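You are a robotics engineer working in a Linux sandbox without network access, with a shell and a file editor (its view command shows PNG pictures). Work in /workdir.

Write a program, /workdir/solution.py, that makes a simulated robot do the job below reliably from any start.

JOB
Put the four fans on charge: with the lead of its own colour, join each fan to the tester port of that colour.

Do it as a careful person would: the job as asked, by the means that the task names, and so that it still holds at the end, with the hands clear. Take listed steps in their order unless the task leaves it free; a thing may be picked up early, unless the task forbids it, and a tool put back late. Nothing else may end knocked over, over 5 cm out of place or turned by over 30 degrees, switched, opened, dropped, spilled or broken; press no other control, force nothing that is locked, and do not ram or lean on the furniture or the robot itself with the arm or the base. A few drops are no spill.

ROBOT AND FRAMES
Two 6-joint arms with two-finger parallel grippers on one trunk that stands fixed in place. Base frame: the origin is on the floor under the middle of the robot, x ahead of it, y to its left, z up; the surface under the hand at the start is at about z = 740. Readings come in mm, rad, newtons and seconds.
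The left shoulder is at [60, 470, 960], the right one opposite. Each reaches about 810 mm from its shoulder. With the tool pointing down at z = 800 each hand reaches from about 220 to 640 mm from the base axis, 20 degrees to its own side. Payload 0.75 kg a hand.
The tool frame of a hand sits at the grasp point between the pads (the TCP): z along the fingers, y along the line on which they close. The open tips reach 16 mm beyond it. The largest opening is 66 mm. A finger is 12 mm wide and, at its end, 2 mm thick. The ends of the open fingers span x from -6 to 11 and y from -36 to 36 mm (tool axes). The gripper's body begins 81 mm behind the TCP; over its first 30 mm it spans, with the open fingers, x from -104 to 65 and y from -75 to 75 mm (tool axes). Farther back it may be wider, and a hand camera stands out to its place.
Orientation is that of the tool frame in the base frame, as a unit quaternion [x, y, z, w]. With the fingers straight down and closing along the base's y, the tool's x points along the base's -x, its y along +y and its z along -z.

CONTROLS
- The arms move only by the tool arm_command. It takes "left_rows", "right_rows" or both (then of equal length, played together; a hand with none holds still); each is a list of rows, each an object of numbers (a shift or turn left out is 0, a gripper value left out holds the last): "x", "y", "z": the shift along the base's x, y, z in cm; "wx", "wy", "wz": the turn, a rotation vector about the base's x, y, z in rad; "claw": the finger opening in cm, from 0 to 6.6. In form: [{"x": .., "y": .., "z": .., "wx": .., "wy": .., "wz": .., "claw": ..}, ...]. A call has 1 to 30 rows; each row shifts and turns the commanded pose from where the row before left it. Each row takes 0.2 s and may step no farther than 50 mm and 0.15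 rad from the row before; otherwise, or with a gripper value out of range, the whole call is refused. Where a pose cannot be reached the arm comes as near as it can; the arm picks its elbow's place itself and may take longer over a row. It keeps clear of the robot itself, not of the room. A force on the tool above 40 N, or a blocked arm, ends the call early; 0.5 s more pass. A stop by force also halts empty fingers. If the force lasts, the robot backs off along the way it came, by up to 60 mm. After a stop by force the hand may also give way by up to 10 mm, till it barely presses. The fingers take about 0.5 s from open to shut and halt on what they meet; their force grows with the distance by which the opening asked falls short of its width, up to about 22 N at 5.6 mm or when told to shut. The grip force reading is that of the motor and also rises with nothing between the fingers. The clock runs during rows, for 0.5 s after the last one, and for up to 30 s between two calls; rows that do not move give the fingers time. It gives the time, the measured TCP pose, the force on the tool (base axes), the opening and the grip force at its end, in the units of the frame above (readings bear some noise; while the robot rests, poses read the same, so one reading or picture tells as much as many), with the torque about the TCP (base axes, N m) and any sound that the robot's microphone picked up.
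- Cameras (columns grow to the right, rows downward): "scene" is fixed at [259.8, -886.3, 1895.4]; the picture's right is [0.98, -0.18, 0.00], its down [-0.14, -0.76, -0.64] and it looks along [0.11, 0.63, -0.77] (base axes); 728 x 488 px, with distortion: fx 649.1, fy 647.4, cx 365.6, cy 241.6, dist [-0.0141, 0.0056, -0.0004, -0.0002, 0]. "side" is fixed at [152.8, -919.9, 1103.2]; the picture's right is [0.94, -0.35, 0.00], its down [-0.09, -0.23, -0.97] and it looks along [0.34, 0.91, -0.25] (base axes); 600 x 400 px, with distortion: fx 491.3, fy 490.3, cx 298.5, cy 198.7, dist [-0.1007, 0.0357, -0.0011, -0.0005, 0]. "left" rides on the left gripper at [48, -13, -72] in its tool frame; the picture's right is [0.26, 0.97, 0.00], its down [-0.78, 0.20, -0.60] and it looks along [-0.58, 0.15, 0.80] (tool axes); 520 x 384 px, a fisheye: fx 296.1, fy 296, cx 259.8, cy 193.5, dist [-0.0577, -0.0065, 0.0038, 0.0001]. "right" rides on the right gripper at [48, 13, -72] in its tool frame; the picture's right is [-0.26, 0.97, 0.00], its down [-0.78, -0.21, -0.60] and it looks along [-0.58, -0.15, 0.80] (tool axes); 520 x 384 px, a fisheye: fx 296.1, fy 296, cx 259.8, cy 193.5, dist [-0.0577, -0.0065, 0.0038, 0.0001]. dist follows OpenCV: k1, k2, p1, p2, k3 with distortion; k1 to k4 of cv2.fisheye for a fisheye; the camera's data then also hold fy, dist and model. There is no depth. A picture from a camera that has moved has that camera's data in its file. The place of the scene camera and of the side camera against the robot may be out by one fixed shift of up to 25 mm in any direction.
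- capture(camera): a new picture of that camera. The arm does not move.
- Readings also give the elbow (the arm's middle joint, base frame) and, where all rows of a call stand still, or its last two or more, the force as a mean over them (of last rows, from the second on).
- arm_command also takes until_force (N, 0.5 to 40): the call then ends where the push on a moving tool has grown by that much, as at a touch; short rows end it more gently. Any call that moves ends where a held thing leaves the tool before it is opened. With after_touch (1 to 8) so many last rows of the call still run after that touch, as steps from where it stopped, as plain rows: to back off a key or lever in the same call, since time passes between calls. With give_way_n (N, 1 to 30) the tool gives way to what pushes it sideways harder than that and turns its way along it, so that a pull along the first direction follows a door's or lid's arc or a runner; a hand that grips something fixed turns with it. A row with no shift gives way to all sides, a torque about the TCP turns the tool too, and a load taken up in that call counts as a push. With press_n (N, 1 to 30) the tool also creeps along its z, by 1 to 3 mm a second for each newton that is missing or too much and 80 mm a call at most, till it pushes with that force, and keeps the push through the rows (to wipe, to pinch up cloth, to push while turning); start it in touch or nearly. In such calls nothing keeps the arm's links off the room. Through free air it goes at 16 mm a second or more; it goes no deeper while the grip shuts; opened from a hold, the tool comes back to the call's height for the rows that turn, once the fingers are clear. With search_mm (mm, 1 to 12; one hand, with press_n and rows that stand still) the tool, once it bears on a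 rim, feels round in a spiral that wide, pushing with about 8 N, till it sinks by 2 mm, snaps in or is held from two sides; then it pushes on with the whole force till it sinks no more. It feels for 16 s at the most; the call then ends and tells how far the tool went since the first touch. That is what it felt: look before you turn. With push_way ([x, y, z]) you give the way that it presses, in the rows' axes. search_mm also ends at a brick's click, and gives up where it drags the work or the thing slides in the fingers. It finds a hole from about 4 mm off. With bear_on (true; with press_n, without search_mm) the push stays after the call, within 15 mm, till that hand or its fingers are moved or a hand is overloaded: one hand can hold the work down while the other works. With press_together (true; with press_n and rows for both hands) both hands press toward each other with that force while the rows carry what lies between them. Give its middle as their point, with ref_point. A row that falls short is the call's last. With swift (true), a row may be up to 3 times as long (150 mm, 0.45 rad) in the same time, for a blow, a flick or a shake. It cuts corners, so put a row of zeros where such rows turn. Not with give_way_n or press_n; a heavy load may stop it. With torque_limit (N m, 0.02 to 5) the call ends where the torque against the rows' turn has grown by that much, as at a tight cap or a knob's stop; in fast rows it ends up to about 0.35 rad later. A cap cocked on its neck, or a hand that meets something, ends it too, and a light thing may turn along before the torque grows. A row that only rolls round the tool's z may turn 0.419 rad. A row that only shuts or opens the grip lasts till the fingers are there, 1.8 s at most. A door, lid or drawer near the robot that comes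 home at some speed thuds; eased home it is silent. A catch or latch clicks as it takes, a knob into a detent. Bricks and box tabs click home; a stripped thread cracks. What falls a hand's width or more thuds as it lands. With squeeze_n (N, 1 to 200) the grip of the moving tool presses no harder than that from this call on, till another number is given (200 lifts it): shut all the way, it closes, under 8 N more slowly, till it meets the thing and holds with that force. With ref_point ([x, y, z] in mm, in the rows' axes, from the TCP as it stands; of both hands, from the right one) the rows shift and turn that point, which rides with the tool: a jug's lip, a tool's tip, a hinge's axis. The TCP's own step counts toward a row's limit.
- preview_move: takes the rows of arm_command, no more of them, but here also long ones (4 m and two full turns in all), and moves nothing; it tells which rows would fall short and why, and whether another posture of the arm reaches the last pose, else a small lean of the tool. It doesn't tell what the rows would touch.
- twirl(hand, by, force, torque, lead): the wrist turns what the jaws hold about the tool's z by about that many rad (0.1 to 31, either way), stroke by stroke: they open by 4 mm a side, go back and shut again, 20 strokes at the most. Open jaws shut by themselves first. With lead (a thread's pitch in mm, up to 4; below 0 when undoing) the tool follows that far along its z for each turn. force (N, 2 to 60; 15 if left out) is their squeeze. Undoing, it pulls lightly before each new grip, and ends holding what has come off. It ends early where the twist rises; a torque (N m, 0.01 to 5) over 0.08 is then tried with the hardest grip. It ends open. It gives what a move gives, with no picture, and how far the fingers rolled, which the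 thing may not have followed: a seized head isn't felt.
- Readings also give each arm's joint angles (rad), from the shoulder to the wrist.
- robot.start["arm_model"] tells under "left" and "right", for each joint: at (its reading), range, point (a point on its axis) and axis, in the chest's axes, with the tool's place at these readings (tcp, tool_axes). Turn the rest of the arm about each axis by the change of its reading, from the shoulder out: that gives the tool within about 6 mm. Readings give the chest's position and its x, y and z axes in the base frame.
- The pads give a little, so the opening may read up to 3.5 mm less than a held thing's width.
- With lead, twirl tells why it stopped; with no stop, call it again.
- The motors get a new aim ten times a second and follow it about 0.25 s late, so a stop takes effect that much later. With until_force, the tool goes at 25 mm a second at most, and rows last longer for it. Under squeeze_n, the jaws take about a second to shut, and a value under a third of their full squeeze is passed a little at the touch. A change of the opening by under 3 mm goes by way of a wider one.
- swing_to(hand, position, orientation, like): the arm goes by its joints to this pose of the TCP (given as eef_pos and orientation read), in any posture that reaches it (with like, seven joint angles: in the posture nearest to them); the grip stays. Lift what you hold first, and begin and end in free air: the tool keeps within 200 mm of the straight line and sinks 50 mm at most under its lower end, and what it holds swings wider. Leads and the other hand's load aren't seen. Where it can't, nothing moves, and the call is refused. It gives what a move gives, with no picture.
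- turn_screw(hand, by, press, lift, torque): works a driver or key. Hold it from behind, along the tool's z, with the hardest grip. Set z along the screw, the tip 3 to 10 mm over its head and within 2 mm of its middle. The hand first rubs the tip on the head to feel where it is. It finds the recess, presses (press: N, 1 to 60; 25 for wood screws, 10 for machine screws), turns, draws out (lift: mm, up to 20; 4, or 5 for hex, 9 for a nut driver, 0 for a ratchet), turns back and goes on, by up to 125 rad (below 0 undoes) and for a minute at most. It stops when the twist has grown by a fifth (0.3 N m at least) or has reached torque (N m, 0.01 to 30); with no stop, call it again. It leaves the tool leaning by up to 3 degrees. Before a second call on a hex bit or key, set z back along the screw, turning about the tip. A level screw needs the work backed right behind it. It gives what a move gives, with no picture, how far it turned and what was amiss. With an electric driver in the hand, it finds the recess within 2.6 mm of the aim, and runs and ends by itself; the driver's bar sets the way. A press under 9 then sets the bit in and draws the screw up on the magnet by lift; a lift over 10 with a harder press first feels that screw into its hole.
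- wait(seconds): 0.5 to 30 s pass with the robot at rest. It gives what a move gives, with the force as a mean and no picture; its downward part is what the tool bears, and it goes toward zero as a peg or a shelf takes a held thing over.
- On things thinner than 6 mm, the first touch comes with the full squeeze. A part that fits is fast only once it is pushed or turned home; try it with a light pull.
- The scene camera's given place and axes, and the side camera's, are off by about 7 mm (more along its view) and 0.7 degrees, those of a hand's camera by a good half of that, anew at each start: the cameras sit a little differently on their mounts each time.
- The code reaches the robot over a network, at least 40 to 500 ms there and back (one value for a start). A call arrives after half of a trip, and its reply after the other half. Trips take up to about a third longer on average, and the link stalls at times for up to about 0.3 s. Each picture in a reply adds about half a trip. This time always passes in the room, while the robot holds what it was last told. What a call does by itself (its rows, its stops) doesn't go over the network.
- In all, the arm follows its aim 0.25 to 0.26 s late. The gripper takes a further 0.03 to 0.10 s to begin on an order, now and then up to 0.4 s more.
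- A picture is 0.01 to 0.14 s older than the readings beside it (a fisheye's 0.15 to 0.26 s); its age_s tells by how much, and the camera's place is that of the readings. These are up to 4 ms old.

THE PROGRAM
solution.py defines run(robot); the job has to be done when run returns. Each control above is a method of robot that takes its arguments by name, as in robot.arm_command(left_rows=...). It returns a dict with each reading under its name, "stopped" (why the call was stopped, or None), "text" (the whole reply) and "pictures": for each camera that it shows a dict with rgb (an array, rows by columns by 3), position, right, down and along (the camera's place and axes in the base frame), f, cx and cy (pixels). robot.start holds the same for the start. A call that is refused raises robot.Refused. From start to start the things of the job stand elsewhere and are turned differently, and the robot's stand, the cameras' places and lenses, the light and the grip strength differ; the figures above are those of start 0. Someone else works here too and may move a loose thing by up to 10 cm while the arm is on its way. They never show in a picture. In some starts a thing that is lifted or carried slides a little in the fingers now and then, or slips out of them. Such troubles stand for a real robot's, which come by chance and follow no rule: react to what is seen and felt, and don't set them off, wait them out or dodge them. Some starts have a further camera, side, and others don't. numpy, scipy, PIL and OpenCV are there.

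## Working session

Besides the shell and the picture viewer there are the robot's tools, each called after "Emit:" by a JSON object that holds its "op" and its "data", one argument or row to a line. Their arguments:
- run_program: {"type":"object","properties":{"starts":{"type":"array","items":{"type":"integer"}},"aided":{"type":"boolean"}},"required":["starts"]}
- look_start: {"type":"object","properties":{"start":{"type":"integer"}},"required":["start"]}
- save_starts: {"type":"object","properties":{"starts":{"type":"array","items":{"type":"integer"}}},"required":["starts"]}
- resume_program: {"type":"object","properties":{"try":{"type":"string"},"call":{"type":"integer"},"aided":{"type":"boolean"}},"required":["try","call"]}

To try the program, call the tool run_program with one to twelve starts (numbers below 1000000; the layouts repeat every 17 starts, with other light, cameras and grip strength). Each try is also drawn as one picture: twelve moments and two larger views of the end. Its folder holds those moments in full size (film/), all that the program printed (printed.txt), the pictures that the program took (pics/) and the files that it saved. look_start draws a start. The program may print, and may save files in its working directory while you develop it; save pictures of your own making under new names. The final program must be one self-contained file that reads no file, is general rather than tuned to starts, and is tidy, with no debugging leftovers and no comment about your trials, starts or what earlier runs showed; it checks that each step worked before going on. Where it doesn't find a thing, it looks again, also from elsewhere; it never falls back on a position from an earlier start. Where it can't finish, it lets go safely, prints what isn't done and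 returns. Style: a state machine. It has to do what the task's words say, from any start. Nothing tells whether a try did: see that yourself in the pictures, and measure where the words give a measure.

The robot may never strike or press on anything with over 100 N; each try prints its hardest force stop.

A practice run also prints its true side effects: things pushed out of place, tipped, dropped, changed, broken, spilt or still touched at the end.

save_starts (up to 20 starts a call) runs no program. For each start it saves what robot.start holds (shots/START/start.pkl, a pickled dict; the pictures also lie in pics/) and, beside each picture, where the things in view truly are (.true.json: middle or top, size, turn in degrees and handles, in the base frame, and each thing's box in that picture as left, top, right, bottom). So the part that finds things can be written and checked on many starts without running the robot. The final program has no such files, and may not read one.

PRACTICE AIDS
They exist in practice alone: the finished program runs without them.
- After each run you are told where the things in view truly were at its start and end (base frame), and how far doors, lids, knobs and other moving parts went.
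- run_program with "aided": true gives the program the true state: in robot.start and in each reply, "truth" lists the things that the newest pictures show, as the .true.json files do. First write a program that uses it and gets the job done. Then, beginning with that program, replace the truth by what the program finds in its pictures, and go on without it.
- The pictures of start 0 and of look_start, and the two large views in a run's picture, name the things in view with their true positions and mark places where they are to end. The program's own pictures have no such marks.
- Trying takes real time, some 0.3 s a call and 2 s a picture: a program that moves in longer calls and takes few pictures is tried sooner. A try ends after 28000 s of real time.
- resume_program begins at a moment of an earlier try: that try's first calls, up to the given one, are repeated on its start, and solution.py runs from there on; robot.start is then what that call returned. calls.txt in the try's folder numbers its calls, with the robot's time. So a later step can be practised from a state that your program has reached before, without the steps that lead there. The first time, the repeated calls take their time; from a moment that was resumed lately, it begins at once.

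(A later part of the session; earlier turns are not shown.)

```bash
cd /workdir && cat src/a_base.py src/d_arm.py src/e_plan.py
```

```text
"""Join each of four fans to the tester port of its colour with the lead of that colour.

All places are in the bench frame: the origin lies on the table under the middle of the tester's
front, x points into the tester, y to the left and z up. Units are mm and rad. Each arm finds this
frame with its own camera and learns from it how far its readings are off.
"""
from collections import Counter, defaultdict, namedtuple
from copy import copy
from itertools import product

import cv2
import numpy as np
from scipy.ndimage import gaussian_filter1d
from scipy.optimize import least_squares
from scipy.sparse.csgraph import dijkstra
from scipy.spatial.transform import Rotation

TABLE_Z = 740.0
HUES = {"green": 139, "purple": 260, "blue": 218, "yellow": 47}
LEAD_SATURATIONS = {"green": 0.55, "purple": 0.5, "blue": 0.7, "yellow": 0.76}
CHROMA = {"green": (-0.6, 1.0, -0.4), "purple": (0.1, -1.0, 0.9),
          "blue": (-0.9, -0.1, 1.0), "yellow": (0.65, 0.35, -1.0)}
LIGHT = (1 / 3, 1 / 3, 1 / 3)
DARK = (-1 / 3, -1 / 3, -1 / 3)
X, Y, Z = np.eye(3)

# The tester, its ports, and the fans in their holders.
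TESTER_DEPTH, TESTER_HALF, TESTER_TOP = 120.0, 220.0, 55.1
PORT_YS, PORT_Z, PORT_RIM = (125.0, 42.0, -42.0, -125.0), 30.7, (7.31, 3.47)
PLATE_HALF, PLATE_ZS = 19.09, (15.12, 47.18)
LABEL_XS = (12.36, 31.15)
FAN_YS = (159.0, 53.0, -53.0, -159.0)
HOLDER_XS, HOLDER_HALF, HOLDER_TOP = (59.83, 103.44), 27.44, 93.0
HANDLE_XS, HANDLE_HALF, HANDLE_ROUND = (65.5, 97.4), 21.61, 3.0
SOCKET_Z, SOCKET_HOLE = 130.7, (4.79, 1.72)
LAMP_Y, LAMP_Z, LAMP_RADIUS = 13.66, 126.84, 1.86
HEAD_XS, HEAD_Z, HEAD_RADIUS = (65.3, 109.0), 213.5, 47.84
KNOB_XS, KNOB_RADIUS = (109.0, 122.0), 15.0
TAB_XS, TAB_END, TAB_TOP = (49.0, 71.0), 241.0, 6.0

# The plate that the arms stand on (base frame).
STAND_EDGE, STAND_TOP = 195.0, 835.0

# A plug's frame sits in the middle of its coloured body, with x toward the metal shell.
PlugShape = namedtuple("PlugShape", "length width height shell")
PLUGS = {"wide": PlugShape(28.0, 16.0, 9.0, 9.0), "narrow": PlugShape(28.0, 13.0, 8.2, 5.0)}
Plug = namedtuple("Plug", "colour kind pose score distance", defaults=(1.0, 0.0))
OTHER_END = {"wide": "narrow", "narrow": "wide"}
PLUG_ROUND, SLEEVE_LENGTH = 1.2, 11.0
LEAD_LENGTH = 460.0  # From the middle of one plug to the middle of the other.
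CLOSE_UP = 150.0  # From nearer than this, a picture shows which end of its lead a plug is and how it is tilted.
GLANCING = 0.13  # A glossy face seen at a flatter angle than this mirrors what lies behind it.

# The corner of the fingertips that lies lowest when the hand leans forward (tool frame).
TIP = np.array([8.45, 0.0, 16.0])


# ---------------------------------------------------------------- geometry

def unit(v):
    v = np.asarray(v, float)
    return v / np.maximum(np.linalg.norm(v, axis=-1, keepdims=True), 1e-12)


def turn(rotvec):
    return cv2.Rodrigues(np.asarray(rotvec, float))[0]


def frame(rotation=np.eye(3), place=(0, 0, 0)):
    pose = np.eye(4)
    pose[:3, :3], pose[:3, 3] = rotation, place
    return pose


def inverse(pose):
    return frame(pose[:3, :3].T, -pose[:3, :3].T @ pose[:3, 3])


def carry(pose, points):
    return np.asarray(points, float) @ pose[:3, :3].T + pose[:3, 3]


def nudged(pose, step):
    """The pose shifted by step[:3] and turned about its own origin by step[3:], in outer axes."""
    return frame(turn(step[3:]) @ pose[:3, :3], pose[:3, 3] + step[:3])


def shifted(pose, offset):
    return frame(pose[:3, :3], pose[:3, 3] + offset)


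def step_to(goal, pose):
    """The step that nudged() needs to take the pose to the goal."""
    rotvec = Rotation.from_matrix(goal[:3, :3] @ pose[:3, :3].T).as_rotvec()
    return np.r_[goal[:3, 3] - pose[:3, 3], rotvec]


def wrap(angle):
    return (angle + np.pi) % (2 * np.pi) - np.pi


def gap_between(first, second):
    return np.linalg.norm(first[:3, 3] - second[:3, 3])


def heading(yaw):
    return np.array([np.cos(yaw), np.sin(yaw), 0.0])


def yaw_of(pose):
    return np.arctan2(pose[1, 0], pose[0, 0])


def footprint(pose):
    """The level frame on the table under a pose."""
    return frame(turn(yaw_of(pose) * Z), pose[:3, 3] * (1, 1, 0))


def hand_pose(tip, yaw=0.0, lean=0.0, roll=0.0):
    """The tool pose with the fingertips at a place, leaning from the vertical toward a heading and to its left."""
    rotation = turn(yaw * Z) @ turn(roll * X) @ turn(-lean * Y) @ np.diag([-1.0, 1.0, -1.0])
    return frame(rotation, np.asarray(tip, float) - rotation @ TIP)


def box_corners(xs, ys, zs):
    return np.array([(x, y, z) for x in xs for y in ys for z in zs], float)


# ---------------------------------------------------------------- the arms

class Chain:
    """Forward and inverse kinematics of one arm, in the base frame."""

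    JOINTS = [0, 1, 3, 4, 5, 6]
    MASSES = np.array([0.8, 0.79, 0.32, 0.41, 0.115, 0.85])
    MARGINS = np.array([0.3, 0.02, 0.4, 0.12, 0.1, 0.1])
    LEAST_WRIST_BEND = 0.13  # Rows cannot take the wrist through its straight position.

    def __init__(self, start, side):
        model = start["arm_model"][side]
        chest = frame(np.array(start["chest axes"]).T, start["chest position"])
        self.rest = np.array(model["at"])[self.JOINTS]
        self.limits = np.array(model["range"])[self.JOINTS] + self.MARGINS[:, None] * (1, -1)
        self.limits[4, 0] = self.LEAST_WRIST_BEND
        self.points = carry(chest, np.array(model["point"])[self.JOINTS])
        self.axes = unit(np.array(model["axis"])[self.JOINTS] @ chest[:3, :3].T)
        u, _, v = np.linalg.svd(np.array(model["tool_axes"]).T)
        self.tool = chest @ frame(u @ v, model["tcp"])

    def forward(self, angles):
        """The tool's pose, and a point on each joint's axis and its direction."""
        pose, points, axes = np.eye(4), [], []
        for point, axis, angle in zip(self.points, self.axes, angles - self.rest):
            points.append(carry(pose, point))
            axes.append(pose[:3, :3] @ axis)
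            rotation = turn(axis * angle)
            pose = pose @ frame(rotation, point - rotation @ point)
        return pose @ self.tool, np.array(points), np.array(axes)

    def pose(self, angles):
        return self.forward(angles)[0]

    def jacobian(self, angles):
        pose, points, axes = self.forward(angles)
        return np.vstack([np.cross(axes, pose[:3, 3] - points).T, axes.T])

    def weight_torques(self, angles):
        pose, points, axes = self.forward(angles)
        middles = np.vstack([0.45 * points[:5] + 0.55 * points[1:], carry(pose, (-20, 0, -90))])
        moments = [(self.MASSES[i:, None] * (middles[i:] - points[i])).sum(0) for i in range(6)]
        return (np.cross(moments, -0.00981 * Z) * axes).sum(1)

    def _fold(self, wrist):
        """The arm's heading, the upper arm's lean and the elbow's bend that put the wrist at a place."""
        upper, fore = np.linalg.norm(self.points[[2, 4]] - self.points[[1, 2]], axis=1)
        x, y, z = wrist - self.points[1]
        bend = np.arccos(np.clip((x * x + y * y + z * z - upper ** 2 - fore ** 2) / (2 * upper * fore), -1, 1))
        lean = np.arctan2(np.hypot(x, y), z) - np.arctan2(fore * np.sin(bend), upper + fore * np.cos(bend))
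        return np.array([np.arctan2(y, x) * self.axes[0, 2], lean, bend])

    def solve(self, goal):
        """The joint angles for a pose. A second pass makes up for the rounding in the arm's model."""
        angles = self._closed_form(goal)
        return angles + wrap(angles - self._closed_form(self.pose(angles)))

    def _closed_form(self, goal):
        wrist = carry(goal @ inverse(self.tool), self.points[4])
        arm = self.rest[:3] + self._fold(wrist) - self._fold(self.points[4])
        pose, _, axes = self.forward(np.r_[arm, 0, 0, 0])
        basis = np.array([axes[3], axes[4], np.cross(axes[3], axes[4])])
        m = basis @ goal[:3, :3] @ pose[:3, :3].T @ basis.T
        twist, bend = np.arctan2(m[1, 0], -m[2, 0]), np.arccos(np.clip(m[0, 0], -1, 1))
        roll = np.arctan2(m[0, 1], m[0, 2]) * np.sign(axes[3] @ axes[5])
        return np.r_[arm, twist, bend, roll]

    def allows(self, angles):
        return bool(np.all((angles > self.limits[:, 0]) & (angles < self.limits[:, 1])))


class Calibration:
    """A Kalman filter on what lies between an arm's readings and its true pose in the bench frame."""

    SPREAD = np.r_[0.012, 0.015, 0.015, 0.04, 0.04, 0.04,      # joint offsets
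                   0.002, 0.003, 0.015, 0.015,                 # sag of four joints under weight
                   1.5, 1.5, 1.5, 0.004, 0.004, 0.004,         # place of the tool on the wrist
                   25, 25, 3, 0.004, 0.004, 0.03]              # place of the bench
    SLOP = np.diag(np.square([0.4, 0.4, 0.4, 0.0018, 0.0018, 0.0018]))

    def __init__(self, chain):
        self.chain = chain
        self.reset(np.array([0, 0, TABLE_Z]))

    def reset(self, bench_place):
        self.bench = frame(place=-np.asarray(bench_place, float))
        self.state = np.zeros(len(self.SPREAD))
        self.covariance = np.diag(self.SPREAD ** 2)

    def _bending(self, angles, state):
        return state[:6] + np.r_[0, state[6:10], 0] * self.chain.weight_torques(angles)

    def _ends(self, state):
        """The base's true pose in the bench frame, and the tool's on the wrist."""
        return nudged(np.eye(4), state[16:]) @ self.bench, nudged(np.eye(4), state[10:16])

    def true_pose(self, angles, read_pose=None, state=None):
        state = self.state if state is None else state
        base, tool = self._ends(state)
        pose = self.chain.pose(angles + self._bending(angles, state))
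        if read_pose is not None:
            pose = pose @ inverse(self.chain.pose(angles)) @ read_pose
        return base @ pose @ tool

    def angles_for(self, goal):
        """The joint readings at which the tool truly has this pose."""
        base, tool = self._ends(self.state)
        bent = self.chain.solve(inverse(base) @ goal @ inverse(tool))
        return bent - self._bending(bent - self.state[:6], self.state)

    def predict(self, angles, read_pose, mount):
        """A camera's true pose and how it depends on the state."""
        pose = self.true_pose(angles, read_pose) @ mount
        columns = [step_to(self.true_pose(angles, read_pose, self.state + probe) @ mount, pose) / probe.sum()
                   for probe in np.diag(0.01 * self.SPREAD)]
        return pose, np.array(columns).T

    def update(self, jacobian, information, pull):
        blur = np.linalg.inv(np.eye(6) + information @ self.SLOP)
        self.covariance = np.linalg.inv(np.linalg.inv(self.covariance) + jacobian.T @ blur @ information @ jacobian)
        self.state = self.state + self.covariance @ jacobian.T @ blur @ pull


class Arm:
    """Moves one arm to true poses in the bench frame, making up for its soft and sticky joints."""

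    FRICTION = np.array([0.003, 0.0195, 0.008, 0.0025, 0.004, 0.004])
    SAG = np.array([0.0, 0.0029, 0.0015, 0.0069, 0.0049, 0.0])
    STIFFNESS = np.array([135.0, 265.0, 250.0, 85.0, 200.0, 60.0])

    def __init__(self, robot, side):
        self.robot, self.side = robot, side
        self.sign = 1 if side == "left" else -1
        self.chain = Chain(robot.start, side)
        self.calibration = Calibration(self.chain)
        self.held = None  # The plug in the fingers, with its pose in the tool frame.
        self.heard = set()
        self.note(robot.start)
        self.bias = np.zeros(6)
        self.command = self.chain.pose(0.28 * self.angles + 0.72 * self.resting_aim(self.angles))  # Friction bears the rest.
        self.usual_lag = np.zeros(3)
        self.slop = np.eye(4)
        picture = robot.start["pictures"].get(side) or robot.capture(camera=side)["pictures"][side]
        self.white = white_of(picture["rgb"])
        self.read_mount = inverse(self.read_pose) @ View(picture, self.white).read_pose
        self.mount = self.read_mount

    def note(self, reply):
        side = self.side
        self.reply = reply
        self.read_pose = frame(Rotation.from_quat(reply[side + "_orientation"]).as_matrix(), reply[side + "_eef_pos"])
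        self.angles = self.chain.solve(self.read_pose)
        self.opening = reply[side + "_width"]
        self.force = np.array(reply[side + "_ft_force"])
        self.heard |= {sound for sound in ("snap", "pop") if sound in str(reply.get("heard"))}

    @property
    def pose(self):
        return self.calibration.true_pose(self.angles, self.read_pose) @ self.slop

    @property
    def tip(self):
        return carry(self.pose, TIP)

    @property
    def shoulder(self):
        return carry(self.calibration.bench, self.chain.points[1])

    @property
    def aim(self):
        return self.chain.solve(self.command)

    @property
    def lag(self):
        return self.command[:3, 3] - self.read_pose[:3, 3]

    def resting_aim(self, angles):
        """The aim that holds the joints at these angles against the arm's weight."""
        return angles + self.bias - self.SAG * self.chain.weight_torques(angles)

    def angles_for(self, goal):
        return self.calibration.angles_for(goal @ inverse(self.slop))

    def posture_for(self, goal):
        """The joint angles for a pose, or None if it is out of reach."""
        angles = self.angles_for(goal)
        return angles if self.chain.allows(angles) else None

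    def jacobian(self, point):
        """How a point of the tool and the tool's axes follow the joints."""
        jacobian = self.chain.jacobian(self.angles)
        jacobian[:3] += np.cross(jacobian[3:].T, self.read_pose[:3, :3] @ point).T
        return np.kron(np.eye(2), (self.pose @ inverse(self.read_pose))[:3, :3]) @ jacobian

    def give(self):
        """By how many mm the fingertips yield to each newton from below."""
        return (self.jacobian(TIP)[2] ** 2 / self.STIFFNESS).sum() / 1000

    def rows_by(self, step, stride):
        """Rows that nudge the command by a step, in whole tenths of a mm, no farther than the stride at a time."""
        count = int(max(1, np.ceil(np.linalg.norm(step[:3]) / stride), np.ceil(np.linalg.norm(step[3:]) / 0.13)))
        shifts = np.diff(np.round(np.linspace(np.zeros(3), step[:3], count + 1), 1), axis=0)
        self.command = nudged(self.command, np.r_[shifts.sum(0), step[3:]])
        return [dict(zip(("x", "y", "z", "wx", "wy", "wz"), map(float, np.r_[shift / 10, step[3:] / count])))
                for shift in shifts]

    def rows_to(self, aim, stride):
        return self.rows_by(step_to(self.chain.pose(aim), self.command), stride)

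    def rows_along(self, shift, stride):
        return self.rows_by(np.r_[(self.read_pose @ inverse(self.pose))[:3, :3] @ shift, 0, 0, 0], stride)

    def play(self, rows, opening=None, rest=0):
        """Run the rows; tells whether the arm went all the way."""
        rows = rows + [{"x": 0.0} for _ in range(rest)]
        if opening is not None:
            rows[0]["claw"] = float(opening) / 10
        for first in range(0, len(rows), 30):
            try:
                self.note(self.robot.arm_command(**{self.side + "_rows": rows[first:first + 30]}))
                short = "out of reach" in self.reply["text"]
            except self.robot.Refused:
                short = True
            if self.reply["stopped"]:
                self.command = self.read_pose
                return False
            if short:
                self.command = self.chain.pose(self.resting_aim(self.angles))
                return False
        return True

    def follow(self, path, opening=None, stride=40.0, rest=0, touching=False):
        """Go through sets of joint angles, all joints moving evenly, so that the wrist bends as planned."""
        rows, aim, angles = [], self.aim, self.angles
        for target in path:
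            lag = self.FRICTION * np.clip((target - angles) / 0.004, -1, 1)
            end = self.resting_aim(target) + lag
            step = step_to(self.chain.pose(end), self.chain.pose(aim))
            count = int(max(1.1 * np.linalg.norm(step[:3]) / stride, np.linalg.norm(step[3:]) / 0.115,
                            np.abs(end - aim).max() / 0.13)) + 1
            rows += [{"x": 0.0}] if rows else []
            for between in np.linspace(aim, end, count + 1)[1:]:
                rows += self.rows_to(between, 48)
            aim, angles = end, target
        done = self.play(rows, opening, rest)
        if done and not touching:
            self.learn_bias(angles, 0.4 * (np.abs(lag) >= self.FRICTION))
        return done

    def move(self, *goals, **options):
        """A short move, which is left undone if it would take a joint past its limit."""
        path = [self.angles_for(goal) for goal in goals]
        if np.abs(np.diff([self.angles] + path, axis=0)).max() > np.pi:
            return False
        return self.follow(np.clip(path, *(self.chain.limits + (-0.05, 0.02)).T), **options)

    def learn_bias(self, wanted, gain):
        miss = wanted - self.angles
        if wanted[4] > 0.25 and np.abs(miss).max() < 0.06:
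            self.bias += gain * miss

    def run_up(self, goal, offset):
        """Come to the goal slowly from an offset, so that each joint has taken up its friction on the way."""
        end = self.angles_for(goal)
        start = self.angles_for(shifted(goal, offset))
        aim = self.resting_aim(end) + self.FRICTION * np.clip((end - start) / 0.006, -1, 1)
        ramp = step_to(self.chain.pose(end), self.chain.pose(start)) * (1, 1, 1, 0, 0, 0)
        rows = self.rows_by(step_to(nudged(self.chain.pose(aim), -ramp), self.command), 30) + [{"x": 0.0}]
        done = self.play(rows + self.rows_by(ramp, 3))
        if done:
            self.learn_bias(end, 0.6)
        self.usual_lag = self.lag
        return done

    def creep(self, point, place, stride=3.0):
        """Carry on from a run-up till a point of the tool is at a place. A turn would make the wrist jump."""
        done = self.play(self.rows_along(place - carry(self.pose, point) + self.usual_lag - self.lag, stride))
        self.usual_lag = 0.55 * self.usual_lag + 0.45 * self.lag
        return done

    def push(self, point, shift, force):
        """Shift a point of the tool, and strain the joints so that it pushes with so much more force."""
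        jacobian = self.jacobian(point)
        change = np.linalg.solve(jacobian, np.r_[shift, 0, 0, 0]) + jacobian[:3].T @ force / 1000 / self.STIFFNESS
        return self.play(self.rows_to(self.aim + change, 1.5))

    def settle(self, goal, sink):
        """Come straight down to a pose from just above it, and a little beyond so as to touch."""
        return self.play(self.rows_along(carry(goal, TIP) - self.tip - sink * Z, 5))

    def relax(self):
        """Take the strain out of the joints, so that the hand stays put when it lets go."""
        self.play(self.rows_to(self.resting_aim(self.angles), 4))

    def grip(self, opening, rest=2):
        return self.play([], opening, rest)

    def capture(self):
        view = View(self.robot.capture(camera=self.side)["pictures"][self.side], self.white)
        view.read_tool = view.read_pose @ inverse(self.read_mount)
        view.pose = self.calibration.true_pose(self.angles, view.read_tool) @ self.slop @ self.mount
        return view

    def look(self):
        view = self.capture()
        return view.without(view.hull_mask(finger_solids(self.opening), self.mount, margin=3))


# ---------------------------------------------------------------- planning

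LEAN = np.radians(32)  # So far the hand has to lean to clear the fans' heads when it plugs in.
GRIP_BEHIND = 2.0      # The fingertips take a plug so far behind its middle that they stay off the socket.
FOREARM_RADIUS = 36.0
ARCH_HALF = 235.0      # A lead that is plugged in at both ends arches over the table within so far of the middle.

Grip = namedtuple("Grip", "arm pose opening cost")


def hover_over(pose):
    return shifted(pose, 30 * Z - 8 * pose[:3, 2])


def drawn_back(pose):
    return shifted(pose, -32 * pose[:3, 2])


def under_arches(places):
    return (np.abs(places[..., 1]) < ARCH_HALF) & (places[..., 0] < TESTER_DEPTH)


def before_ports(place):
    return abs(place[1]) < PORT_YS[0] + 55 and -130 < place[0] < 0


def cheapest(grips):
    return min(filter(None, grips), key=lambda grip: grip.cost, default=None)


class Room:
    """What an arm has to keep clear of, and ways round it."""

    def __init__(self, stand_edge):
        self.stand_edge = stand_edge
        self.seated = {}

    def distance(self, points):
        x, y, z = points.T
        gaps = [distance_to_bench(points), outside(x - self.stand_edge, z - STAND_TOP + TABLE_Z)]
        for plug in self.seated.values():
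            px, py, pz = plug.pose[:3, 3]
            gaps.append(outside(beyond(x - px, (-40, 14)), np.abs(y - py) - 8, np.abs(z - pz) - 5))
        return np.min(gaps, 0)

    def clearance(self, arm, angles, opening):
        """The gap between the room and the hand, the forearm and what is held. The fingers may touch the table."""
        pose = arm.calibration.true_pose(angles)
        body = carry(pose, HAND_BODY)
        elbow, wrist = carry(arm.calibration.bench, arm.chain.forward(angles)[1][[2, 4]])
        points = [finger_points(opening)] + (plug_solids(arm.held) + [nose_of(arm.held)] if arm.held else [])
        return min(self.distance(np.vstack([body, carry(pose, np.vstack(points))])).min(), body[:, 2].min(),
                   self.distance(np.linspace(elbow, wrist, 15)).min() - FOREARM_RADIUS)

    def room_at(self, arm, pose, opening):
        angles = arm.posture_for(pose)
        return -np.inf if angles is None else self.clearance(arm, angles, opening)

    def anchor_of(self, plug):
        """The other end of a plug's lead, if that is plugged in."""
        return self.seated.get((plug.colour, OTHER_END[plug.kind]))

    def slack(self, plug, places):
        """How much cable would be left over with a plug at these places."""
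        anchor = self.anchor_of(plug)
        if anchor is None:
            return np.full(np.shape(places)[:-1], LEAD_LENGTH)
        return LEAD_LENGTH - 70 - np.linalg.norm(places - carry(anchor.pose, -45 * X), axis=-1)

    def leg_cost(self, arm, ends, opening, height, least):
        """The length of a move by the joints, with more for going low or close by things; infinite if blocked."""
        first, last = (arm.calibration.true_pose(angles) for angles in ends)
        length = np.linalg.norm(step_to(last, first) * (1, 1, 1, 90, 90, 90)) + 30 * abs(ends[1][3] - ends[0][3])
        count = int(length / 18) + 1
        cost = 30.0
        for angles in np.linspace(*ends, 2 * count + 1)[1::2]:
            gap = self.clearance(arm, angles, opening)
            tip = carry(arm.calibration.true_pose(angles), TIP)
            if gap < least or tip[2] < min(25, carry(first, TIP)[2] - 2):
                return np.inf
            toll = 1 + max(0, 35 - gap) / 8 + 2 * (tip[2] < height - 20)
            if arm.held:
                slack, slack_now = self.slack(arm.held, np.array([tip, arm.tip]))
                if slack < min(0, slack_now - 12):
                    return np.inf
                trails_over_bench = distance_to_bench(tip[None] * (1, 1, 0) + 20 * Z)[0] < 25
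                toll += 6 * trails_over_bench + max(0, 50 - slack) / 15
            cost += toll * length / count
        return cost

    def route(self, arm, goal, opening, height):
        """Sets of joint angles that take the arm to a pose with its fingertips at about this height, or None."""
        end = arm.posture_for(goal)
        if end is None:
            return None
        nodes = [arm.angles, end]
        for pose in (arm.pose, goal):
            tip = carry(pose, TIP)
            raised = shifted(pose, max(0, height - tip[2]) * Z)
            outward = np.sign(tip[1]) * Y
            stops = [raised, shifted(raised, 130 * outward), shifted(pose, 130 * outward + 30 * Z),
                     shifted(raised, -70 * X), shifted(pose, -70 * X), shifted(pose, -70 * pose[:3, 2]),
                     shifted(pose, (-80, 0, height) + 290 * outward - tip)]
            stops += [hand_pose((x, 0, z) + 340 * outward, 0, 0.3) for x in (-70, 90) for z in (height, 280)]
            nodes += [angles for angles in map(arm.posture_for, stops) if angles is not None]
        gaps = [self.clearance(arm, angles, opening) for angles in nodes]
        least = min(12, gaps[0] - 2, gaps[1] - 2)
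        nodes = [angles for angles, gap in zip(nodes, gaps) if gap >= least]
        poses = [arm.calibration.true_pose(angles) for angles in nodes]
        costs = np.array([[30 + np.linalg.norm(step_to(a, b) * (1, 1, 1, 90, 90, 90)) for a in poses] for b in poses])
        checked = set()
        while True:
            total, before = dijkstra(costs, indices=0, return_predecessors=True)
            if np.isinf(total[1]):
                return None
            order = [1]
            while order[0] != 0:
                order.insert(0, before[order[0]])
            legs = [leg for leg in zip(order, order[1:]) if leg not in checked]
            if not legs:
                return [nodes[i] for i in order[1:]]
            for a, b in legs:
                costs[a, b] = self.leg_cost(arm, (nodes[a], nodes[b]), opening, height, least)
                checked.add((a, b))

    def viewpoint(self, arm, spot):
        """A pose from which the hand's camera has a clear view of a spot, as straight down as can be, or None."""
        x, y, _ = spot - arm.shoulder
        choices = product((0, 0.6, -0.6, 1.3, -1.3, 2.0, -2.0), (-0.3, 0.0, 0.3, -0.7), (250, 330, 180))
        for swing, lean, distance in sorted(choices, key=lambda c: abs(c[0]) + abs(c[1] + 0.3) + abs(c[2] - 250) / 150):
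            pose = hand_pose((0, 0, 0), np.arctan2(y, x) + swing, lean)
            camera = pose @ arm.mount
            eye = spot - distance * unit(camera[:3, 2] - 0.15 * camera[:3, 1])
            pose = shifted(pose, eye - camera[:3, 3])
            if self.distance(np.linspace(spot, eye, 30)).min() > 0 and self.room_at(arm, pose, 66) > 25:
                return pose
        return None

    def check_grip(self, arm, pose, opening, cost):
        """A grip with the fingers at this pose, if the arm has room for it and for coming down to it."""
        postures = [arm.posture_for(pose), arm.posture_for(hover_over(pose))]
        if postures[0] is None or postures[1] is None or np.abs(postures[0] - postures[1]).max() > 1.0:
            return None
        gap = min(self.clearance(arm, angles, opening) for angles in postures)
        reach = np.linalg.norm(pose[:3, 3] - arm.shoulder) + 0.3 * gap_between(pose, arm.pose)
        return Grip(arm, pose, opening, cost + max(0, 16 - gap) / 8 + reach / 1000) if gap > 4 else None

    def plugging_grip(self, arm, plug, roll):
        """A grip from behind with which the hand can plug in. The jaws straighten a plug that lies a little askew."""
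        shape, pitch = PLUGS[plug.kind], tilt_of(plug)[0]
        place = plug.pose[:3, 3] * (1, 1, 0) + level_of(plug) * Z
        lying = resting(shape, place, yaw_of(plug.pose), pitch if pitch > 0.15 else 0, roll)
        tip, opening = (-GRIP_BEHIND, 0, -shape.height / 2), shape.width + 17 - 10 * abs(roll)
        return cheapest(self.check_grip(arm, lying @ hand_pose(tip, skew, LEAN + more), opening, 5 * abs(more) + 2 * abs(skew))
                        for skew, more in product((0, 0.15, -0.15, 0.3, -0.3), (0, 0.08)))

    def any_grip(self, arm, plug, opening):
        """The most upright grip across a plug that the arm has room for. Shut fingers go on top of the plug."""
        skews = (0, 0.25, -0.25) if opening else (0, 0.4, -0.4, 0.8, -0.8, 1.2, -1.2, 1.6)
        choices = product((0, np.pi), skews, (0.2, 0.55, -0.2, -0.5), (0, 0.2, -0.2) + (0.4, -0.4, 0.6, -0.6) * (not opening))
        costs = {(flip, skew, lean, roll): 0.15 * flip + abs(skew) * (2 if opening else 0.2) + 0.5 * abs(lean - 0.3) + 3 * abs(roll)
                 for flip, skew, lean, roll in choices}
        floor = level_of(plug) + (0 if opening else 2 * depth_of(PLUGS[plug.kind], plug.pose[:3, :3]))
        best = None
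        for flip, skew, lean, roll in sorted(costs, key=costs.get):
            cost = costs[flip, skew, lean, roll]
            if best and cost + 0.7 >= best.cost:
                break
            pose = hand_pose((0, 0, 0), yaw_of(plug.pose) + flip + skew, lean, roll)
            tips = carry(pose, box_corners((-1.25, TIP[0]), (-opening / 2, opening / 2), TIP[2:]))
            lowest = tips[np.argsort(tips[:, 2])[:2]].mean(0)
            middle = tips.mean(0) if opening else lowest
            pose = shifted(pose, np.r_[plug.pose[:2, 3] - middle[:2], floor - tips[:, 2].min()])
            best = cheapest([best, self.check_grip(arm, pose, opening, cost)])
        return best
```

```bash
cd /workdir && cat src/h_hands.py
```

```text
# ---------------------------------------------------------------- handling the plugs

SQUEEZE = 0.9  # By so much the opening reads less than the width of a held plug.
LOW_HEIGHT = 70.0
SOCKET_OPENING, LAYING_OPENING = 28.0, 36.0
TOPPLING_ROLL = 0.65
CARRIER = hand_pose((0, 0, 0), 0, LEAN)
BY_ITS_SIDES, ACROSS_CORNERS, EDGEWISE = (0.0, 0.3), (0.25, 0.9), (0.7, np.pi / 2)


def hand_at(seat, kind):
    """The hand's pose with a plug that has this pose."""
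    return seat @ shifted(CARRIER, (-GRIP_BEHIND, 0, -PLUGS[kind].height / 2))


def feel_of(opening, kind):
    """The least and the most by which a plug is rolled in fingers that stop at this opening; None if it is no plug."""
    shape, width = PLUGS[kind], opening + SQUEEZE
    if not shape.height - 2 < width < np.hypot(shape.width, shape.height) + 0.1:
        return None
    if abs(width - shape.width) < 1.2:
        return BY_ITS_SIDES
    return ACROSS_CORNERS if width > shape.width else EDGEWISE


class Worker(Surveyor):
    """The things that a hand can do with a plug. Each tells whether it worked."""

    map = None

    def look(self, arm):
        view = arm.look()
        self.map.note(self.past_plugs(arm, view))
        return view

    def look_at(self, spot):
        for arm in sorted(self.arms.values(), key=lambda arm: np.linalg.norm(arm.shoulder - spot)):
            pose = self.room.viewpoint(arm, spot)
            if pose is not None and self.travel(arm, pose, opening=66):
                self.look(arm)
                return

    def search(self, wanted, looks):
        """Look at the likeliest places until these plugs have all shown."""
        self.map.unseen = self.map.open.copy()
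        spot = min((arm.tip for arm in self.arms.values()), key=lambda tip: tip[2])
        for _ in range(looks):
            spot = self.map.likeliest([key for key in wanted if not self.map.find(*key)], spot)
            if spot is None:
                break
            self.look_at(spot)

    def arms_for(self, colour, kind):
        """The arms that reach this plug's socket."""
        pose = hand_at(self.seat_of(colour, kind), kind)
        return [arm for arm in self.arms.values() if all(arm.posture_for(shifted(pose, x * X)) is not None for x in (-75, 6))]

    def plugging_grip(self, plug, roll=0.0):
        return cheapest(self.room.plugging_grip(arm, plug, roll) for arm in self.arms_for(*plug[:2]))

    def look_closely(self, grip, plug):
        """Hover over a plug with shut fingers and look at it, with open ones if they hide it. Gives it as it shows."""
        self.map.forget(lambda other: gap_between(other.pose, plug.pose) < 9)
        view = self.look(grip.arm)
        seen = self.sighting(*plug[:2])
        if not (seen and seen.distance < CLOSE_UP and seen.score > 0.6) and grip.arm.grip(50):
            view = self.look(grip.arm)
            seen = self.sighting(*plug[:2])
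            grip.arm.grip(0)
        return seen or (plug if shows_plug(view, plug) else None)

    def sighting(self, colour, kind):
        plug = self.map.find(colour, kind)
        return plug and plug._replace(kind=kind)

    def any_grip(self, plug, opening):
        return cheapest(self.room.any_grip(arm, plug, opening) for arm in self.arms.values()
                        if np.linalg.norm(plug.pose[:3, 3] - arm.shoulder) < 800)

    def straddle(self, grip, plug):
        """Bring the fingers down on both sides of a plug. Gives the plug as it then shows, or None.

        They open only just above it, so that no lead that arches over it gets between them.
        """
        arm, shape = grip.arm, PLUGS[plug.kind]
        hold, spare = inverse(footprint(plug.pose)) @ grip.pose, (grip.opening - shape.width) / 2
        for _ in range(3):
            goal = footprint(plug.pose) @ hold
            upward = unit(Z - goal[2, 1] * goal[:3, 1])
            above = shifted(goal, (2 * depth_of(shape, plug.pose[:3, :3]) + 6) * upward)
            if not (arm.move(above, stride=12) and arm.grip(grip.opening) and arm.settle(goal, 1.5)):
                return None
            view = arm.look().past_other_leads(plug.colour)
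            seen = fit_plug(view, plug, spread(3, 3, 0.5, 0.03, 0.05, 0.1), (14, 8, 4), view.lead_mask(plug.colour))
            if seen.score < 0.4:
                return plug
            plug = seen
            along, aside, up = carry(inverse(footprint(plug.pose)), arm.tip) - carry(hold, TIP)
            if -5 < along < 3.5 and abs(aside) < spare - 1.5 and up < 3.5 + spare * abs(goal[2, 1]):
                return plug
            arm.move(shifted(arm.pose, 20 * upward), touching=True)
        return None

    def pinch(self, arm, plug):
        """Shut the fingers on the plug between them. Gives what they feel."""
        shut = arm.grip(0, rest=3)
        arm.relax()
        return feel_of(arm.opening, plug.kind) if shut else None

    def lift(self, arm, plug):
        """Take up the plug that the fingers have pinched. The jaws have centred it and turned it square to them."""
        shape = PLUGS[plug.kind]
        across = arm.pose[:3, 1] * np.sign(arm.pose[:3, 1] @ footprint(plug.pose)[:3, 1])
        ahead = turn(yaw_of(plug.pose) * Z) @ turn(max(0, tilt_of(plug)[0]) * Y) @ X
        normal = unit(np.cross(ahead, across))
        place = plug.pose[:3, 3] - arm.tip
        place += (shape.height / 2 + 0.2 - place @ normal) * normal - (place @ across) * across
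        pose = frame(np.array([np.cross(across, normal), across, normal]).T, arm.tip + place)
        arm.held = plug._replace(pose=inverse(arm.pose) @ pose)
        self.map.forget(lambda other: gap_between(other.pose, plug.pose) < 9)
        arm.move(hover_over(arm.pose), stride=15)

    def still_holds(self, arm):
        """Whether the fingers have anything between them. If not, the plug is to be sought below them."""
        if arm.held and arm.opening < 2:
            self.map.hints[arm.held[:2]] = arm.tip
            self.let_go(arm, 30)
        return arm.held is not None

    def let_go(self, arm, opening, way_off=hover_over):
        """Open the fingers and draw them off. The lead's other end may have been dragged along meanwhile."""
        if arm.held:
            colour, arm.held = arm.held.colour, None
            self.map.forget(lambda plug: plug.colour == colour)
        arm.relax()
        arm.grip(opening)
        arm.move(way_off(arm.pose), stride=15)

    def holds_by_sides(self, arm):
        return feel_of(arm.opening, arm.held.kind) == BY_ITS_SIDES

    def holds_well(self, arm, view):
        """Whether this picture shows the plug sitting in the fingers so that it can be plugged in."""
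        plug = fit_held_plug(view, arm.held, arm.mount)
        if plug.score > 0.45:
            arm.held = plug
        ahead, _, height, _, pitch, _ = step_to(CARRIER @ arm.held.pose, np.eye(4))
        return self.holds_by_sides(arm) and -4.3 < ahead < 11 and -1 < height < 11 and -0.22 < pitch < 0.33

    def plugging_pose(self, arm, place):
        """The tool pose with the held plug's nose at a place, and as straight as the room under the heads allows."""
        askew = step_to(CARRIER @ arm.held.pose, np.eye(4))[3:]
        rotation = turn(-np.clip(askew, (-0.04, -0.06, -0.05), (0.04, 0.2, 0.05))) @ CARRIER[:3, :3]
        return frame(rotation, place - rotation @ nose_of(arm.held))

    def mouth_of(self, plug):
        return carry(self.seat_of(*plug[:2]), PLUGS[plug.kind].length / 2 * X)

    def waiting_pose(self, arm):
        return self.plugging_pose(arm, self.mouth_of(arm.held) - 62 * X)

    def bring_to_socket(self, arm):
        """A wide plug goes low, so that the other end stays on the table, unless leads arch over the way."""
        arches = any(kind == "narrow" for _, kind in [arm.held[:2], *self.room.seated])
        return self.travel(arm, self.waiting_pose(arm), CRUISE_HEIGHT if arches else LOW_HEIGHT)

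    def back_off(self, arm):
        arm.relax()
        arm.move(shifted(arm.pose, -20 * X), stride=5, touching=True)
        arm.move(self.waiting_pose(arm), stride=15, rest=1)

    def line_up(self, arm, offset):
        """Come up to the socket and measure where it is. Gives the place that the nose has to enter, or None."""
        mouth = self.mouth_of(arm.held) + offset
        if not (arm.run_up(self.plugging_pose(arm, mouth - 22 * X), -30 * X) and arm.creep(nose_of(arm.held), mouth - 12 * X)):
            return None
        view = arm.look()
        if not (self.track(arm, view) and self.holds_well(arm, view)):
            return None
        return mouth + self.fan_shift(arm, view, arm.held.colour) if arm.held.kind == "narrow" else mouth

    def push_home(self, arm, mouth):
        """Creep into the socket and push ever harder till the plug snaps in; give up where it bears on the rim."""
        nose, idle_force = nose_of(arm.held), arm.force[0]
        arm.heard.discard("snap")
        if not all(arm.creep(nose, mouth + depth * X) for depth in (-6, -1.5, 3)):
            return False
        for _ in range(10):
            entered = carry(arm.pose, nose)[0] - mouth[0] > 2.8
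            too_hard = idle_force - arm.force[0] > (26 if entered else 12)
            if "snap" in arm.heard or too_hard or not arm.push(nose, X, 3 * X):
                break
        return "snap" in arm.heard

    def leave_in_socket(self, arm):
        plug = Plug(*arm.held[:2], self.seat_of(*arm.held[:2]))
        self.let_go(arm, SOCKET_OPENING, drawn_back)
        arm.move(shifted(arm.pose, (-30, 0, 25)))
        self.room.seated[plug[:2]] = plug

    def take_from_socket(self, arm, plug):
        """Pull a plug straight out of its socket."""
        pose = hand_at(plug.pose, plug.kind)
        if not (self.travel(arm, drawn_back(pose), opening=0) and arm.grip(SOCKET_OPENING) and self.track(arm, arm.look())):
            return False
        if not (arm.run_up(pose, -20 * pose[:3, 2]) and self.pinch(arm, plug) == BY_ITS_SIDES):
            self.let_go(arm, SOCKET_OPENING, drawn_back)
            return False
        del self.room.seated[plug[:2]]
        arm.held = plug._replace(pose=inverse(pose) @ plug.pose)
        arm.move(shifted(arm.pose, -50 * X), stride=5, touching=True)
        arm.heard.clear()
        return self.still_holds(arm)

    def draw_out(self, arm):
        """Take the held plug far out to the side and then high up, which draws the other end into the open."""
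        side = np.sign(arm.tip[1])
        for place in ((110, side * 540, 70), (-30, side * 540, 430)):
            goals = [shifted(arm.pose, place - arm.tip), hand_pose(place, 0, LEAN), hand_pose(place)]
            goal = next((goal for goal in goals if arm.posture_for(goal) is not None), None)
            if goal is None or not self.travel(arm, goal, place[2]):
                return False
        return True

    def laying_costs(self, plug, cells, free):
        """Good places for a plug are new, free, close by, within its cable's reach and handy for both arms."""
        away = np.linalg.norm(cells - plug.pose[:3, 3], axis=1)
        costs = np.abs(away - 70) / 150 + np.maximum(0, 50 - free) / 12
        costs += np.maximum(0, 15 - self.room.slack(plug, cells)) + np.maximum(0, cells[:, 0] - 40) / 120
        if plug.kind == "narrow":
            costs += 3 * under_arches(cells * (1, 0.9, 1))
        return np.where((free > 20) & (away > 35) & (np.abs(cells[:, 1]) < 480), costs, np.inf)

    def handy_place(self, arm, plug):
        """The hand's pose for laying the held plug where a good plugging grip can be had, heading away from its cable."""
        cells = self.map.cells[::5, ::5].reshape(-1, 3) * (1, 1, 0)
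        costs = self.laying_costs(plug, cells, self.map.free_radius(plug)[::5, ::5].ravel())
        source = carry(footprint((self.room.anchor_of(plug) or plug).pose), -130 * X)
        away = np.arctan2(cells[:, 1] - source[1], cells[:, 0] - source[0])
        hand = shifted(inverse(arm.held.pose), PLUGS[plug.kind].height / 2 * Z)
        hand = shifted(hand, max(0, -carry(hand, finger_points(arm.opening))[:, 2].min()) * Z)
        inserters, opening = self.arms_for(*plug[:2]), PLUGS[plug.kind].width + 17

        def cost(cell, yaw):
            return costs[cell] + 0.35 * abs(wrap(yaw - yaw_of(plug.pose))) + 0.7 * abs(wrap(yaw - away[cell]))

        choices = product(np.flatnonzero(costs < 12), np.arange(16) * np.pi / 8)
        for cell, yaw in sorted(choices, key=lambda choice: cost(*choice)):
            pose = frame(turn(yaw * Z), cells[cell]) @ hand
            pickups = [hand_pose(cells[cell] + ahead * heading(yaw), yaw + skew, LEAN)
                       for ahead, skew in ((0, 0), (15, 0.3), (15, -0.3))]
            if (any(all(self.room.room_at(other, pickup, opening) > 14 for pickup in pickups) for other in inserters)
                    and self.room.check_grip(arm, pose, LAYING_OPENING, 0) and self.glide_to(arm, pose)):
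                return pose
        return None

    def free_part(self, arm, way):
        """The poses of a way up to the first that the arm has no room for or cannot go on to."""
        free, before = [], None
        for pose in way:
            angles = arm.posture_for(pose)
            if (angles is None or self.room.clearance(arm, angles, arm.opening) < 8
                    or free and np.abs(angles - before).max() > 0.7):
                break
            free, before = free + [pose], angles
        return free

    def glide_to(self, arm, pose):
        """A way down that draws the held plug forward, so that its cable comes to lie flat; None if blocked."""
        back = 45 * Z - 70 * heading(yaw_of(pose @ arm.held.pose))
        way = [shifted(pose, share * back + 12 * Z) for share in (1, 0.5, 0)]
        return way if len(self.free_part(arm, way)) == len(way) else None

    def wring(self, arm, pose):
        """Roll the held plug far over and half back, to undo the twist that keeps it on edge. Gives where to let go."""
        plug, ways = pose @ arm.held.pose, []
        for sign in (1, -1):
            way = [shifted(plug @ frame(turn(sign * roll * X)) @ inverse(arm.held.pose), (20 + 115 * (roll - TOPPLING_ROLL)) * Z)
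                   for roll in np.arange(TOPPLING_ROLL, 2.2, 0.25)]
            ways.append([pose for pose in self.free_part(arm, way) if not under_arches(pose[:3, 3] - 150 * pose[:3, 2])])
        way = max(ways, key=len)
        if way and self.travel(arm, way[0], LOW_HEIGHT) and arm.move(*way, *way[-2::-1], stride=20):
            return shifted(way[0], -12 * Z)
        return None

    def lay_down(self, arm, pose):
        way = self.glide_to(arm, pose) or [hover_over(pose), shifted(pose, 12 * Z)]
        if not (self.travel(arm, way[0], LOW_HEIGHT) and arm.move(*way[1:], stride=15)):
            return False
        if self.still_holds(arm) and not self.holds_by_sides(arm):
            tilted = self.wring(arm, pose)
            pose = pose if tilted is None else tilted
        if self.still_holds(arm):
            arm.settle(pose, -1)
            self.map.hints[arm.held[:2]] = arm.tip
            self.let_go(arm, LAYING_OPENING)
        return True

    def drag(self, grip, plug):
        """Press on a plug with shut fingers and slide it to where it has more room."""
        arm, place = grip.arm, plug.pose[:3, 3]
        others = [other.pose[:3, 3] for other in self.map.neighbours(plug)]

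        def worth(shift):
            way = place + np.linspace(0.3, 1, 4)[:, None] * shift
            room = min(self.room.room_at(arm, shifted(grip.pose, share * shift), 0) for share in (0.35, 0.7, 1))
            if room < 4 or self.room.distance(way + 3 * Z).min() < 6 or self.room.slack(plug, way[-1]) < -30:
                return -np.inf
            apart = np.min([np.full(4, 45.0)] + [np.linalg.norm(way - other, axis=1) for other in others], 0)
            return min(room, 50) + min(self.room.distance(way[-1:])[0], 70) + apart.mean() + apart.min()

        shift = max((length * heading(yaw) for length in (90, 50) for yaw in np.arange(12) * np.pi / 6), key=worth)
        if np.isinf(worth(shift)):
            return False
        pressed = shifted(grip.pose, -np.clip(2 + 6 * arm.give(), 4, 9) * Z)
        done = (arm.move(shifted(grip.pose, 8 * Z), stride=14) and arm.move(pressed, stride=6, touching=True)
                and arm.move(shifted(pressed, shift), stride=12, touching=True))
        self.map.forget(lambda other: other.colour == plug.colour)
        self.map.hints[plug[:2]] = arm.tip
        arm.move(hover_over(arm.pose), stride=15, touching=True)
        return done

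    def empty_sockets(self):
        """The plugs that should be in their sockets and that the pictures show to be gone."""
        verdicts = {key: [] for key in self.room.seated}
        for side, aside in product((1, -1), (110, 55, 170)):
            keys = [key for key, plug in self.room.seated.items() if side * plug.pose[1, 3] > 0 and not any(verdicts[key])]
            pose = hand_pose((-70, side * aside, 200), 0, 0.1)
            for arm in sorted(self.arms.values(), key=lambda arm: np.linalg.norm(arm.shoulder - pose[:3, 3])):
                if keys and self.travel(arm, pose, 200, opening=66):
                    view = arm.look()
                    self.track(arm, view)
                    for key in keys:
                        verdicts[key].append(shows_plug(view, self.room.seated[key]))
                    break
        return [key for key, shown in verdicts.items() if False in shown and True not in shown]
```

```bash
cd /workdir && cat src/i_job.py
```

```text
# ---------------------------------------------------------------- the state machine

MOST_SETBACKS = 12
SETBACKS_TO_RESTART, MOST_RESTARTS = 8, 2
NOSE_OFFSETS = [(0, 0, 0), (0, 0, 0), (0, 0, 1.3), (0, 0, -1.3)]
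HAND_ROLLS = (0.0, 0.3, -0.3, 0.5, -0.5, 0.7, -0.7)


def likeliest_roll(plug, feels):
    """The roll of the hand that is likeliest to take a plug by its sides, given what earlier rolls felt; or None."""
    rolls = np.radians(np.arange(-88, 90, 4))

    def apart(roll):
        return np.abs(wrap(2 * (rolls - roll))) / 2

    belief = 0.03 + np.exp(-0.5 * (apart(tilt_of(plug)[1]) / 0.15) ** 2) + 0.5 * np.exp(-0.5 * (rolls / 0.1) ** 2)
    for roll, (least, most) in feels:
        belief *= (least <= apart(roll)) & (apart(roll) <= most)
    chances = {roll: belief @ (apart(roll) < BY_ITS_SIDES[1]) for roll in HAND_ROLLS}
    best = max(chances, key=chances.get)
    return best if chances[best] > 0.1 * belief.sum() and len(feels) < 3 else None


class Job(Worker):
    """Each state is a method that does one step, checks it and gives the next state."""

    def __init__(self, robot):
        super().__init__(robot)
        self.order = [(colour, kind) for kind in PLUGS for colour in HUES]
        self.setbacks, self.misses, self.restarts = Counter(), Counter(), Counter()
        self.feels = defaultdict(list)
        self.key = self.plug = self.grip = self.purpose = self.roll = None
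        self.inspected = False

    def setback(self, weight, state=None):
        """Count a setback against the plug in hand, and go on with a state or choose afresh."""
        self.setbacks[self.key] += weight
        return state or self.choose

    def start_afresh(self, key):
        """A plug has been moved, so the grips that failed on it may be tried again."""
        self.misses[key], self.feels[key] = 0, []

    def prepare(self):
        for arm in self.arms.values():
            self.clear_start(arm)
        for arm in self.arms.values():
            if not any(self.calibrate(arm) for _ in range(2)):
                print("The %s hand's camera did not find the tester." % arm.side)
                return self.finish
            self.park(arm)
        if set(self.fan_colours) != set(HUES):
            print("The colours of the fans did not show.")
            return self.finish
        return self.survey

    def survey(self):
        """Find the leads. The wide plugs go first, inner leads before outer; then the narrow ones, topmost first."""
        self.map = TableMap(self.room)
        self.search(self.order, 12)
        ys = {plug.colour: plug.pose[1, 3] for plug in self.map.plugs}
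        colours = sorted(HUES, key=lambda colour: (ys.get(colour, 0) < 0, abs(ys.get(colour, np.inf))))
        self.order = [(colour, "wide") for colour in colours] + [(colour, "narrow") for colour in colours[::-1]]
        return self.choose

    def plugs_left(self):
        return [key for key in self.order if key not in self.room.seated and self.setbacks[key] < MOST_SETBACKS]

    def lying_in_front(self):
        """The narrow plugs that lie where leads will arch over them."""
        plugs = filter(None, (self.sighting(*key) for key in self.plugs_left() if key[1] == "narrow"))
        return [plug[:2] for plug in plugs if under_arches(plug.pose[:3, 3])]

    def choose(self):
        left = self.plugs_left()
        if any("pop" in arm.heard for arm in self.arms.values()) or not (left or self.inspected):
            return self.inspect
        if not left:
            return self.finish
        self.inspected = False
        if (self.key in left and self.setbacks[self.key] >= SETBACKS_TO_RESTART and self.restarts[self.key] < MOST_RESTARTS
                and (self.key[0], OTHER_END[self.key[1]]) in self.room.seated):
            return self.restart
        if all(kind == "narrow" for _, kind in left):
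            self.search(left, 5)
        in_front = self.lying_in_front()
        self.key = min(left, key=lambda key: (key[1] == "narrow", self.setbacks[key] >= SETBACKS_TO_RESTART, key not in in_front))
        return self.find

    def find(self):
        """Look for the plug, and for the other end of its lead, by which it can be drawn out if it is hidden."""
        colour, kind = self.key
        ends = [(colour, end) for end in (kind, OTHER_END[kind]) if (colour, end) not in self.room.seated]
        self.search(ends[:1], 14)
        self.search(ends[1:], 3)
        self.plug = next(filter(None, (self.sighting(*end) for end in ends)), None)
        return self.approach if self.plug else self.setback(3)

    def plan(self):
        """Choose a purpose and a grip: plug it in, else lay it elsewhere, else drag it into the open."""
        plug, key = self.plug, self.plug[:2]
        opening = PLUGS[plug.kind].width + 12 + 6 * abs(tilt_of(plug)[1])
        if self.misses[key] < 2 and not self.map.hems_in(plug, opening):
            in_front = self.lying_in_front()
            must_wait = key != self.key or key in in_front and len(in_front) > 1 and self.setbacks[key] < 2
            self.roll = likeliest_roll(plug, self.feels[key])
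            self.purpose, self.grip = self.deliver, None
            if not must_wait and self.roll is not None:
                self.grip = self.plugging_grip(plug, self.roll)
            if not self.grip or self.map.hems_in(plug, self.grip.opening):
                self.purpose, self.grip = self.relocate, self.any_grip(plug, opening)
            if self.grip:
                return
        self.purpose, self.grip = self.free, self.any_grip(plug, 0)

    def approach(self):
        """Hover over the plug, look at it closely and plan anew. Someone may have moved it meanwhile."""
        expected = self.plug
        if self.setbacks[self.key] >= MOST_SETBACKS:
            return self.choose
        self.plan()
        hover = self.grip
        if hover is None:
            self.misses[expected[:2]] = 0
            self.plug = self.sighting(expected.colour, OTHER_END[expected.kind])
            if self.plug and expected[:2] == self.key:
                return self.approach
            self.map.forget(lambda plug: plug.colour == expected.colour)
            return self.setback(4)
        if not self.travel(hover.arm, hover_over(hover.pose), opening=0):
            return self.setback(1)
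        self.plug = self.look_closely(hover, expected)
        if not self.plug:
            return self.setback(0.5)
        self.plan()
        if not (self.grip and self.grip.arm is hover.arm and gap_between(self.grip.pose, hover.pose) < 25):
            self.misses[expected[:2]] += 0.4
            return self.setback(0.5, self.approach)
        swing = np.linalg.norm(step_to(self.grip.pose, hover.pose)[3:])
        if swing > 0.3 and not self.travel(hover.arm, hover_over(self.grip.pose), 0):
            return self.setback(1)
        return self.free if self.purpose == self.free else self.pick

    def free(self):
        self.start_afresh(self.plug[:2])
        return self.setback(0.5 if self.drag(self.grip, self.plug) else 2)

    def pick(self):
        """Take the plug. To be plugged in, it has to be held by its sides; if it is not, another roll is tried."""
        arm, key = self.grip.arm, self.plug[:2]
        plug = self.straddle(self.grip, self.plug)
        feel = plug and self.pinch(arm, plug)
        if not feel:
            self.let_go(arm, self.grip.opening)
            self.map.forget(lambda other: other.colour == self.plug.colour)
            self.misses[key] += 1
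            return self.setback(1)
        self.plug = plug
        if self.purpose == self.deliver and feel != BY_ITS_SIDES:
            self.let_go(arm, self.grip.opening)
            self.feels[key].append((self.roll, feel))
            return self.setback(0.2, self.approach)
        self.start_afresh(key)
        self.lift(arm, plug)
        if self.still_holds(arm) and not (self.room.anchor_of(plug) or self.lies_open(plug.colour, OTHER_END[plug.kind])):
            self.draw_out(arm)
        return self.purpose if self.still_holds(arm) else self.setback(0.5)

    def lies_open(self, colour, kind):
        """Whether a plug can be taken where it lies, also when the ports are filled."""
        plug = self.sighting(colour, kind)
        return plug and not before_ports(plug.pose[:3, 3]) and (self.plugging_grip(plug) or self.any_grip(plug, 26))

    def relocate(self):
        """Lay the plug where it can be taken afresh, or else where it was."""
        arm = self.grip.arm
        for pose in (self.handy_place(arm, self.plug), self.grip.pose, self.grip.pose):
            if pose is not None and self.still_holds(arm):
                self.lay_down(arm, pose)
        if self.still_holds(arm):
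            self.let_go(arm, LAYING_OPENING)
        return self.setback(0.5)

    def deliver(self):
        arm = self.grip.arm
        arrived = self.bring_to_socket(arm)
        if not self.still_holds(arm):
            return self.setback(0.5)
        return self.insert if arrived else self.setback(1, self.relocate)

    def insert(self):
        arm = self.grip.arm
        for offset in NOSE_OFFSETS:
            view = arm.look()
            self.track(arm, view)
            if not self.holds_well(arm, view):
                break
            mouth = self.line_up(arm, offset)
            if mouth is not None and self.push_home(arm, mouth):
                self.leave_in_socket(arm)
                return self.choose
            if self.still_holds(arm):
                self.back_off(arm)
            if not self.still_holds(arm):
                return self.setback(0.5)
        return self.setback(1, self.relocate)

    def restart(self):
        """A plug that cannot be had is drawn into the open by the other end of its lead, which then goes back in."""
        self.restarts[self.key] += 1
        plug = self.room.seated[self.key[0], OTHER_END[self.key[1]]]
        arm = min(self.arms_for(*plug[:2]), key=lambda arm: np.linalg.norm(arm.shoulder - plug.pose[:3, 3]))
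        if not self.take_from_socket(arm, plug):
            return self.choose
        self.start_afresh(self.key)
        self.setbacks[self.key] = 0
        self.key = plug[:2]
        self.plug = plug._replace(pose=shifted(footprint(plug.pose), (-80, arm.sign * 200, 0)))
        self.grip = Grip(arm, hand_at(shifted(self.plug.pose, 5 * Z), plug.kind), LAYING_OPENING, 0)
        self.draw_out(arm)
        return self.deliver if self.still_holds(arm) else self.setback(0.5)

    def inspect(self):
        """See that each plug is still in its socket. One that has come out is left to do again."""
        for arm in self.arms.values():
            arm.heard.clear()
        for key in self.empty_sockets():
            self.map.hints[key] = self.room.seated.pop(key).pose[:3, 3] * (0, 1, 0) - 50 * X
            self.setbacks[key] += 1
        self.inspected = True
        return self.choose

    def finish(self):
        for arm in self.arms.values():
            if self.room:
                self.park(arm)
        for colour, kind in self.order:
            if not self.room or (colour, kind) not in self.room.seated:
                print("Not done: the %s plug of the %s lead is not in its socket." % (kind, colour))
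        return None


def run(robot):
    state = Job(robot).prepare
    while state:
        state = state()
```

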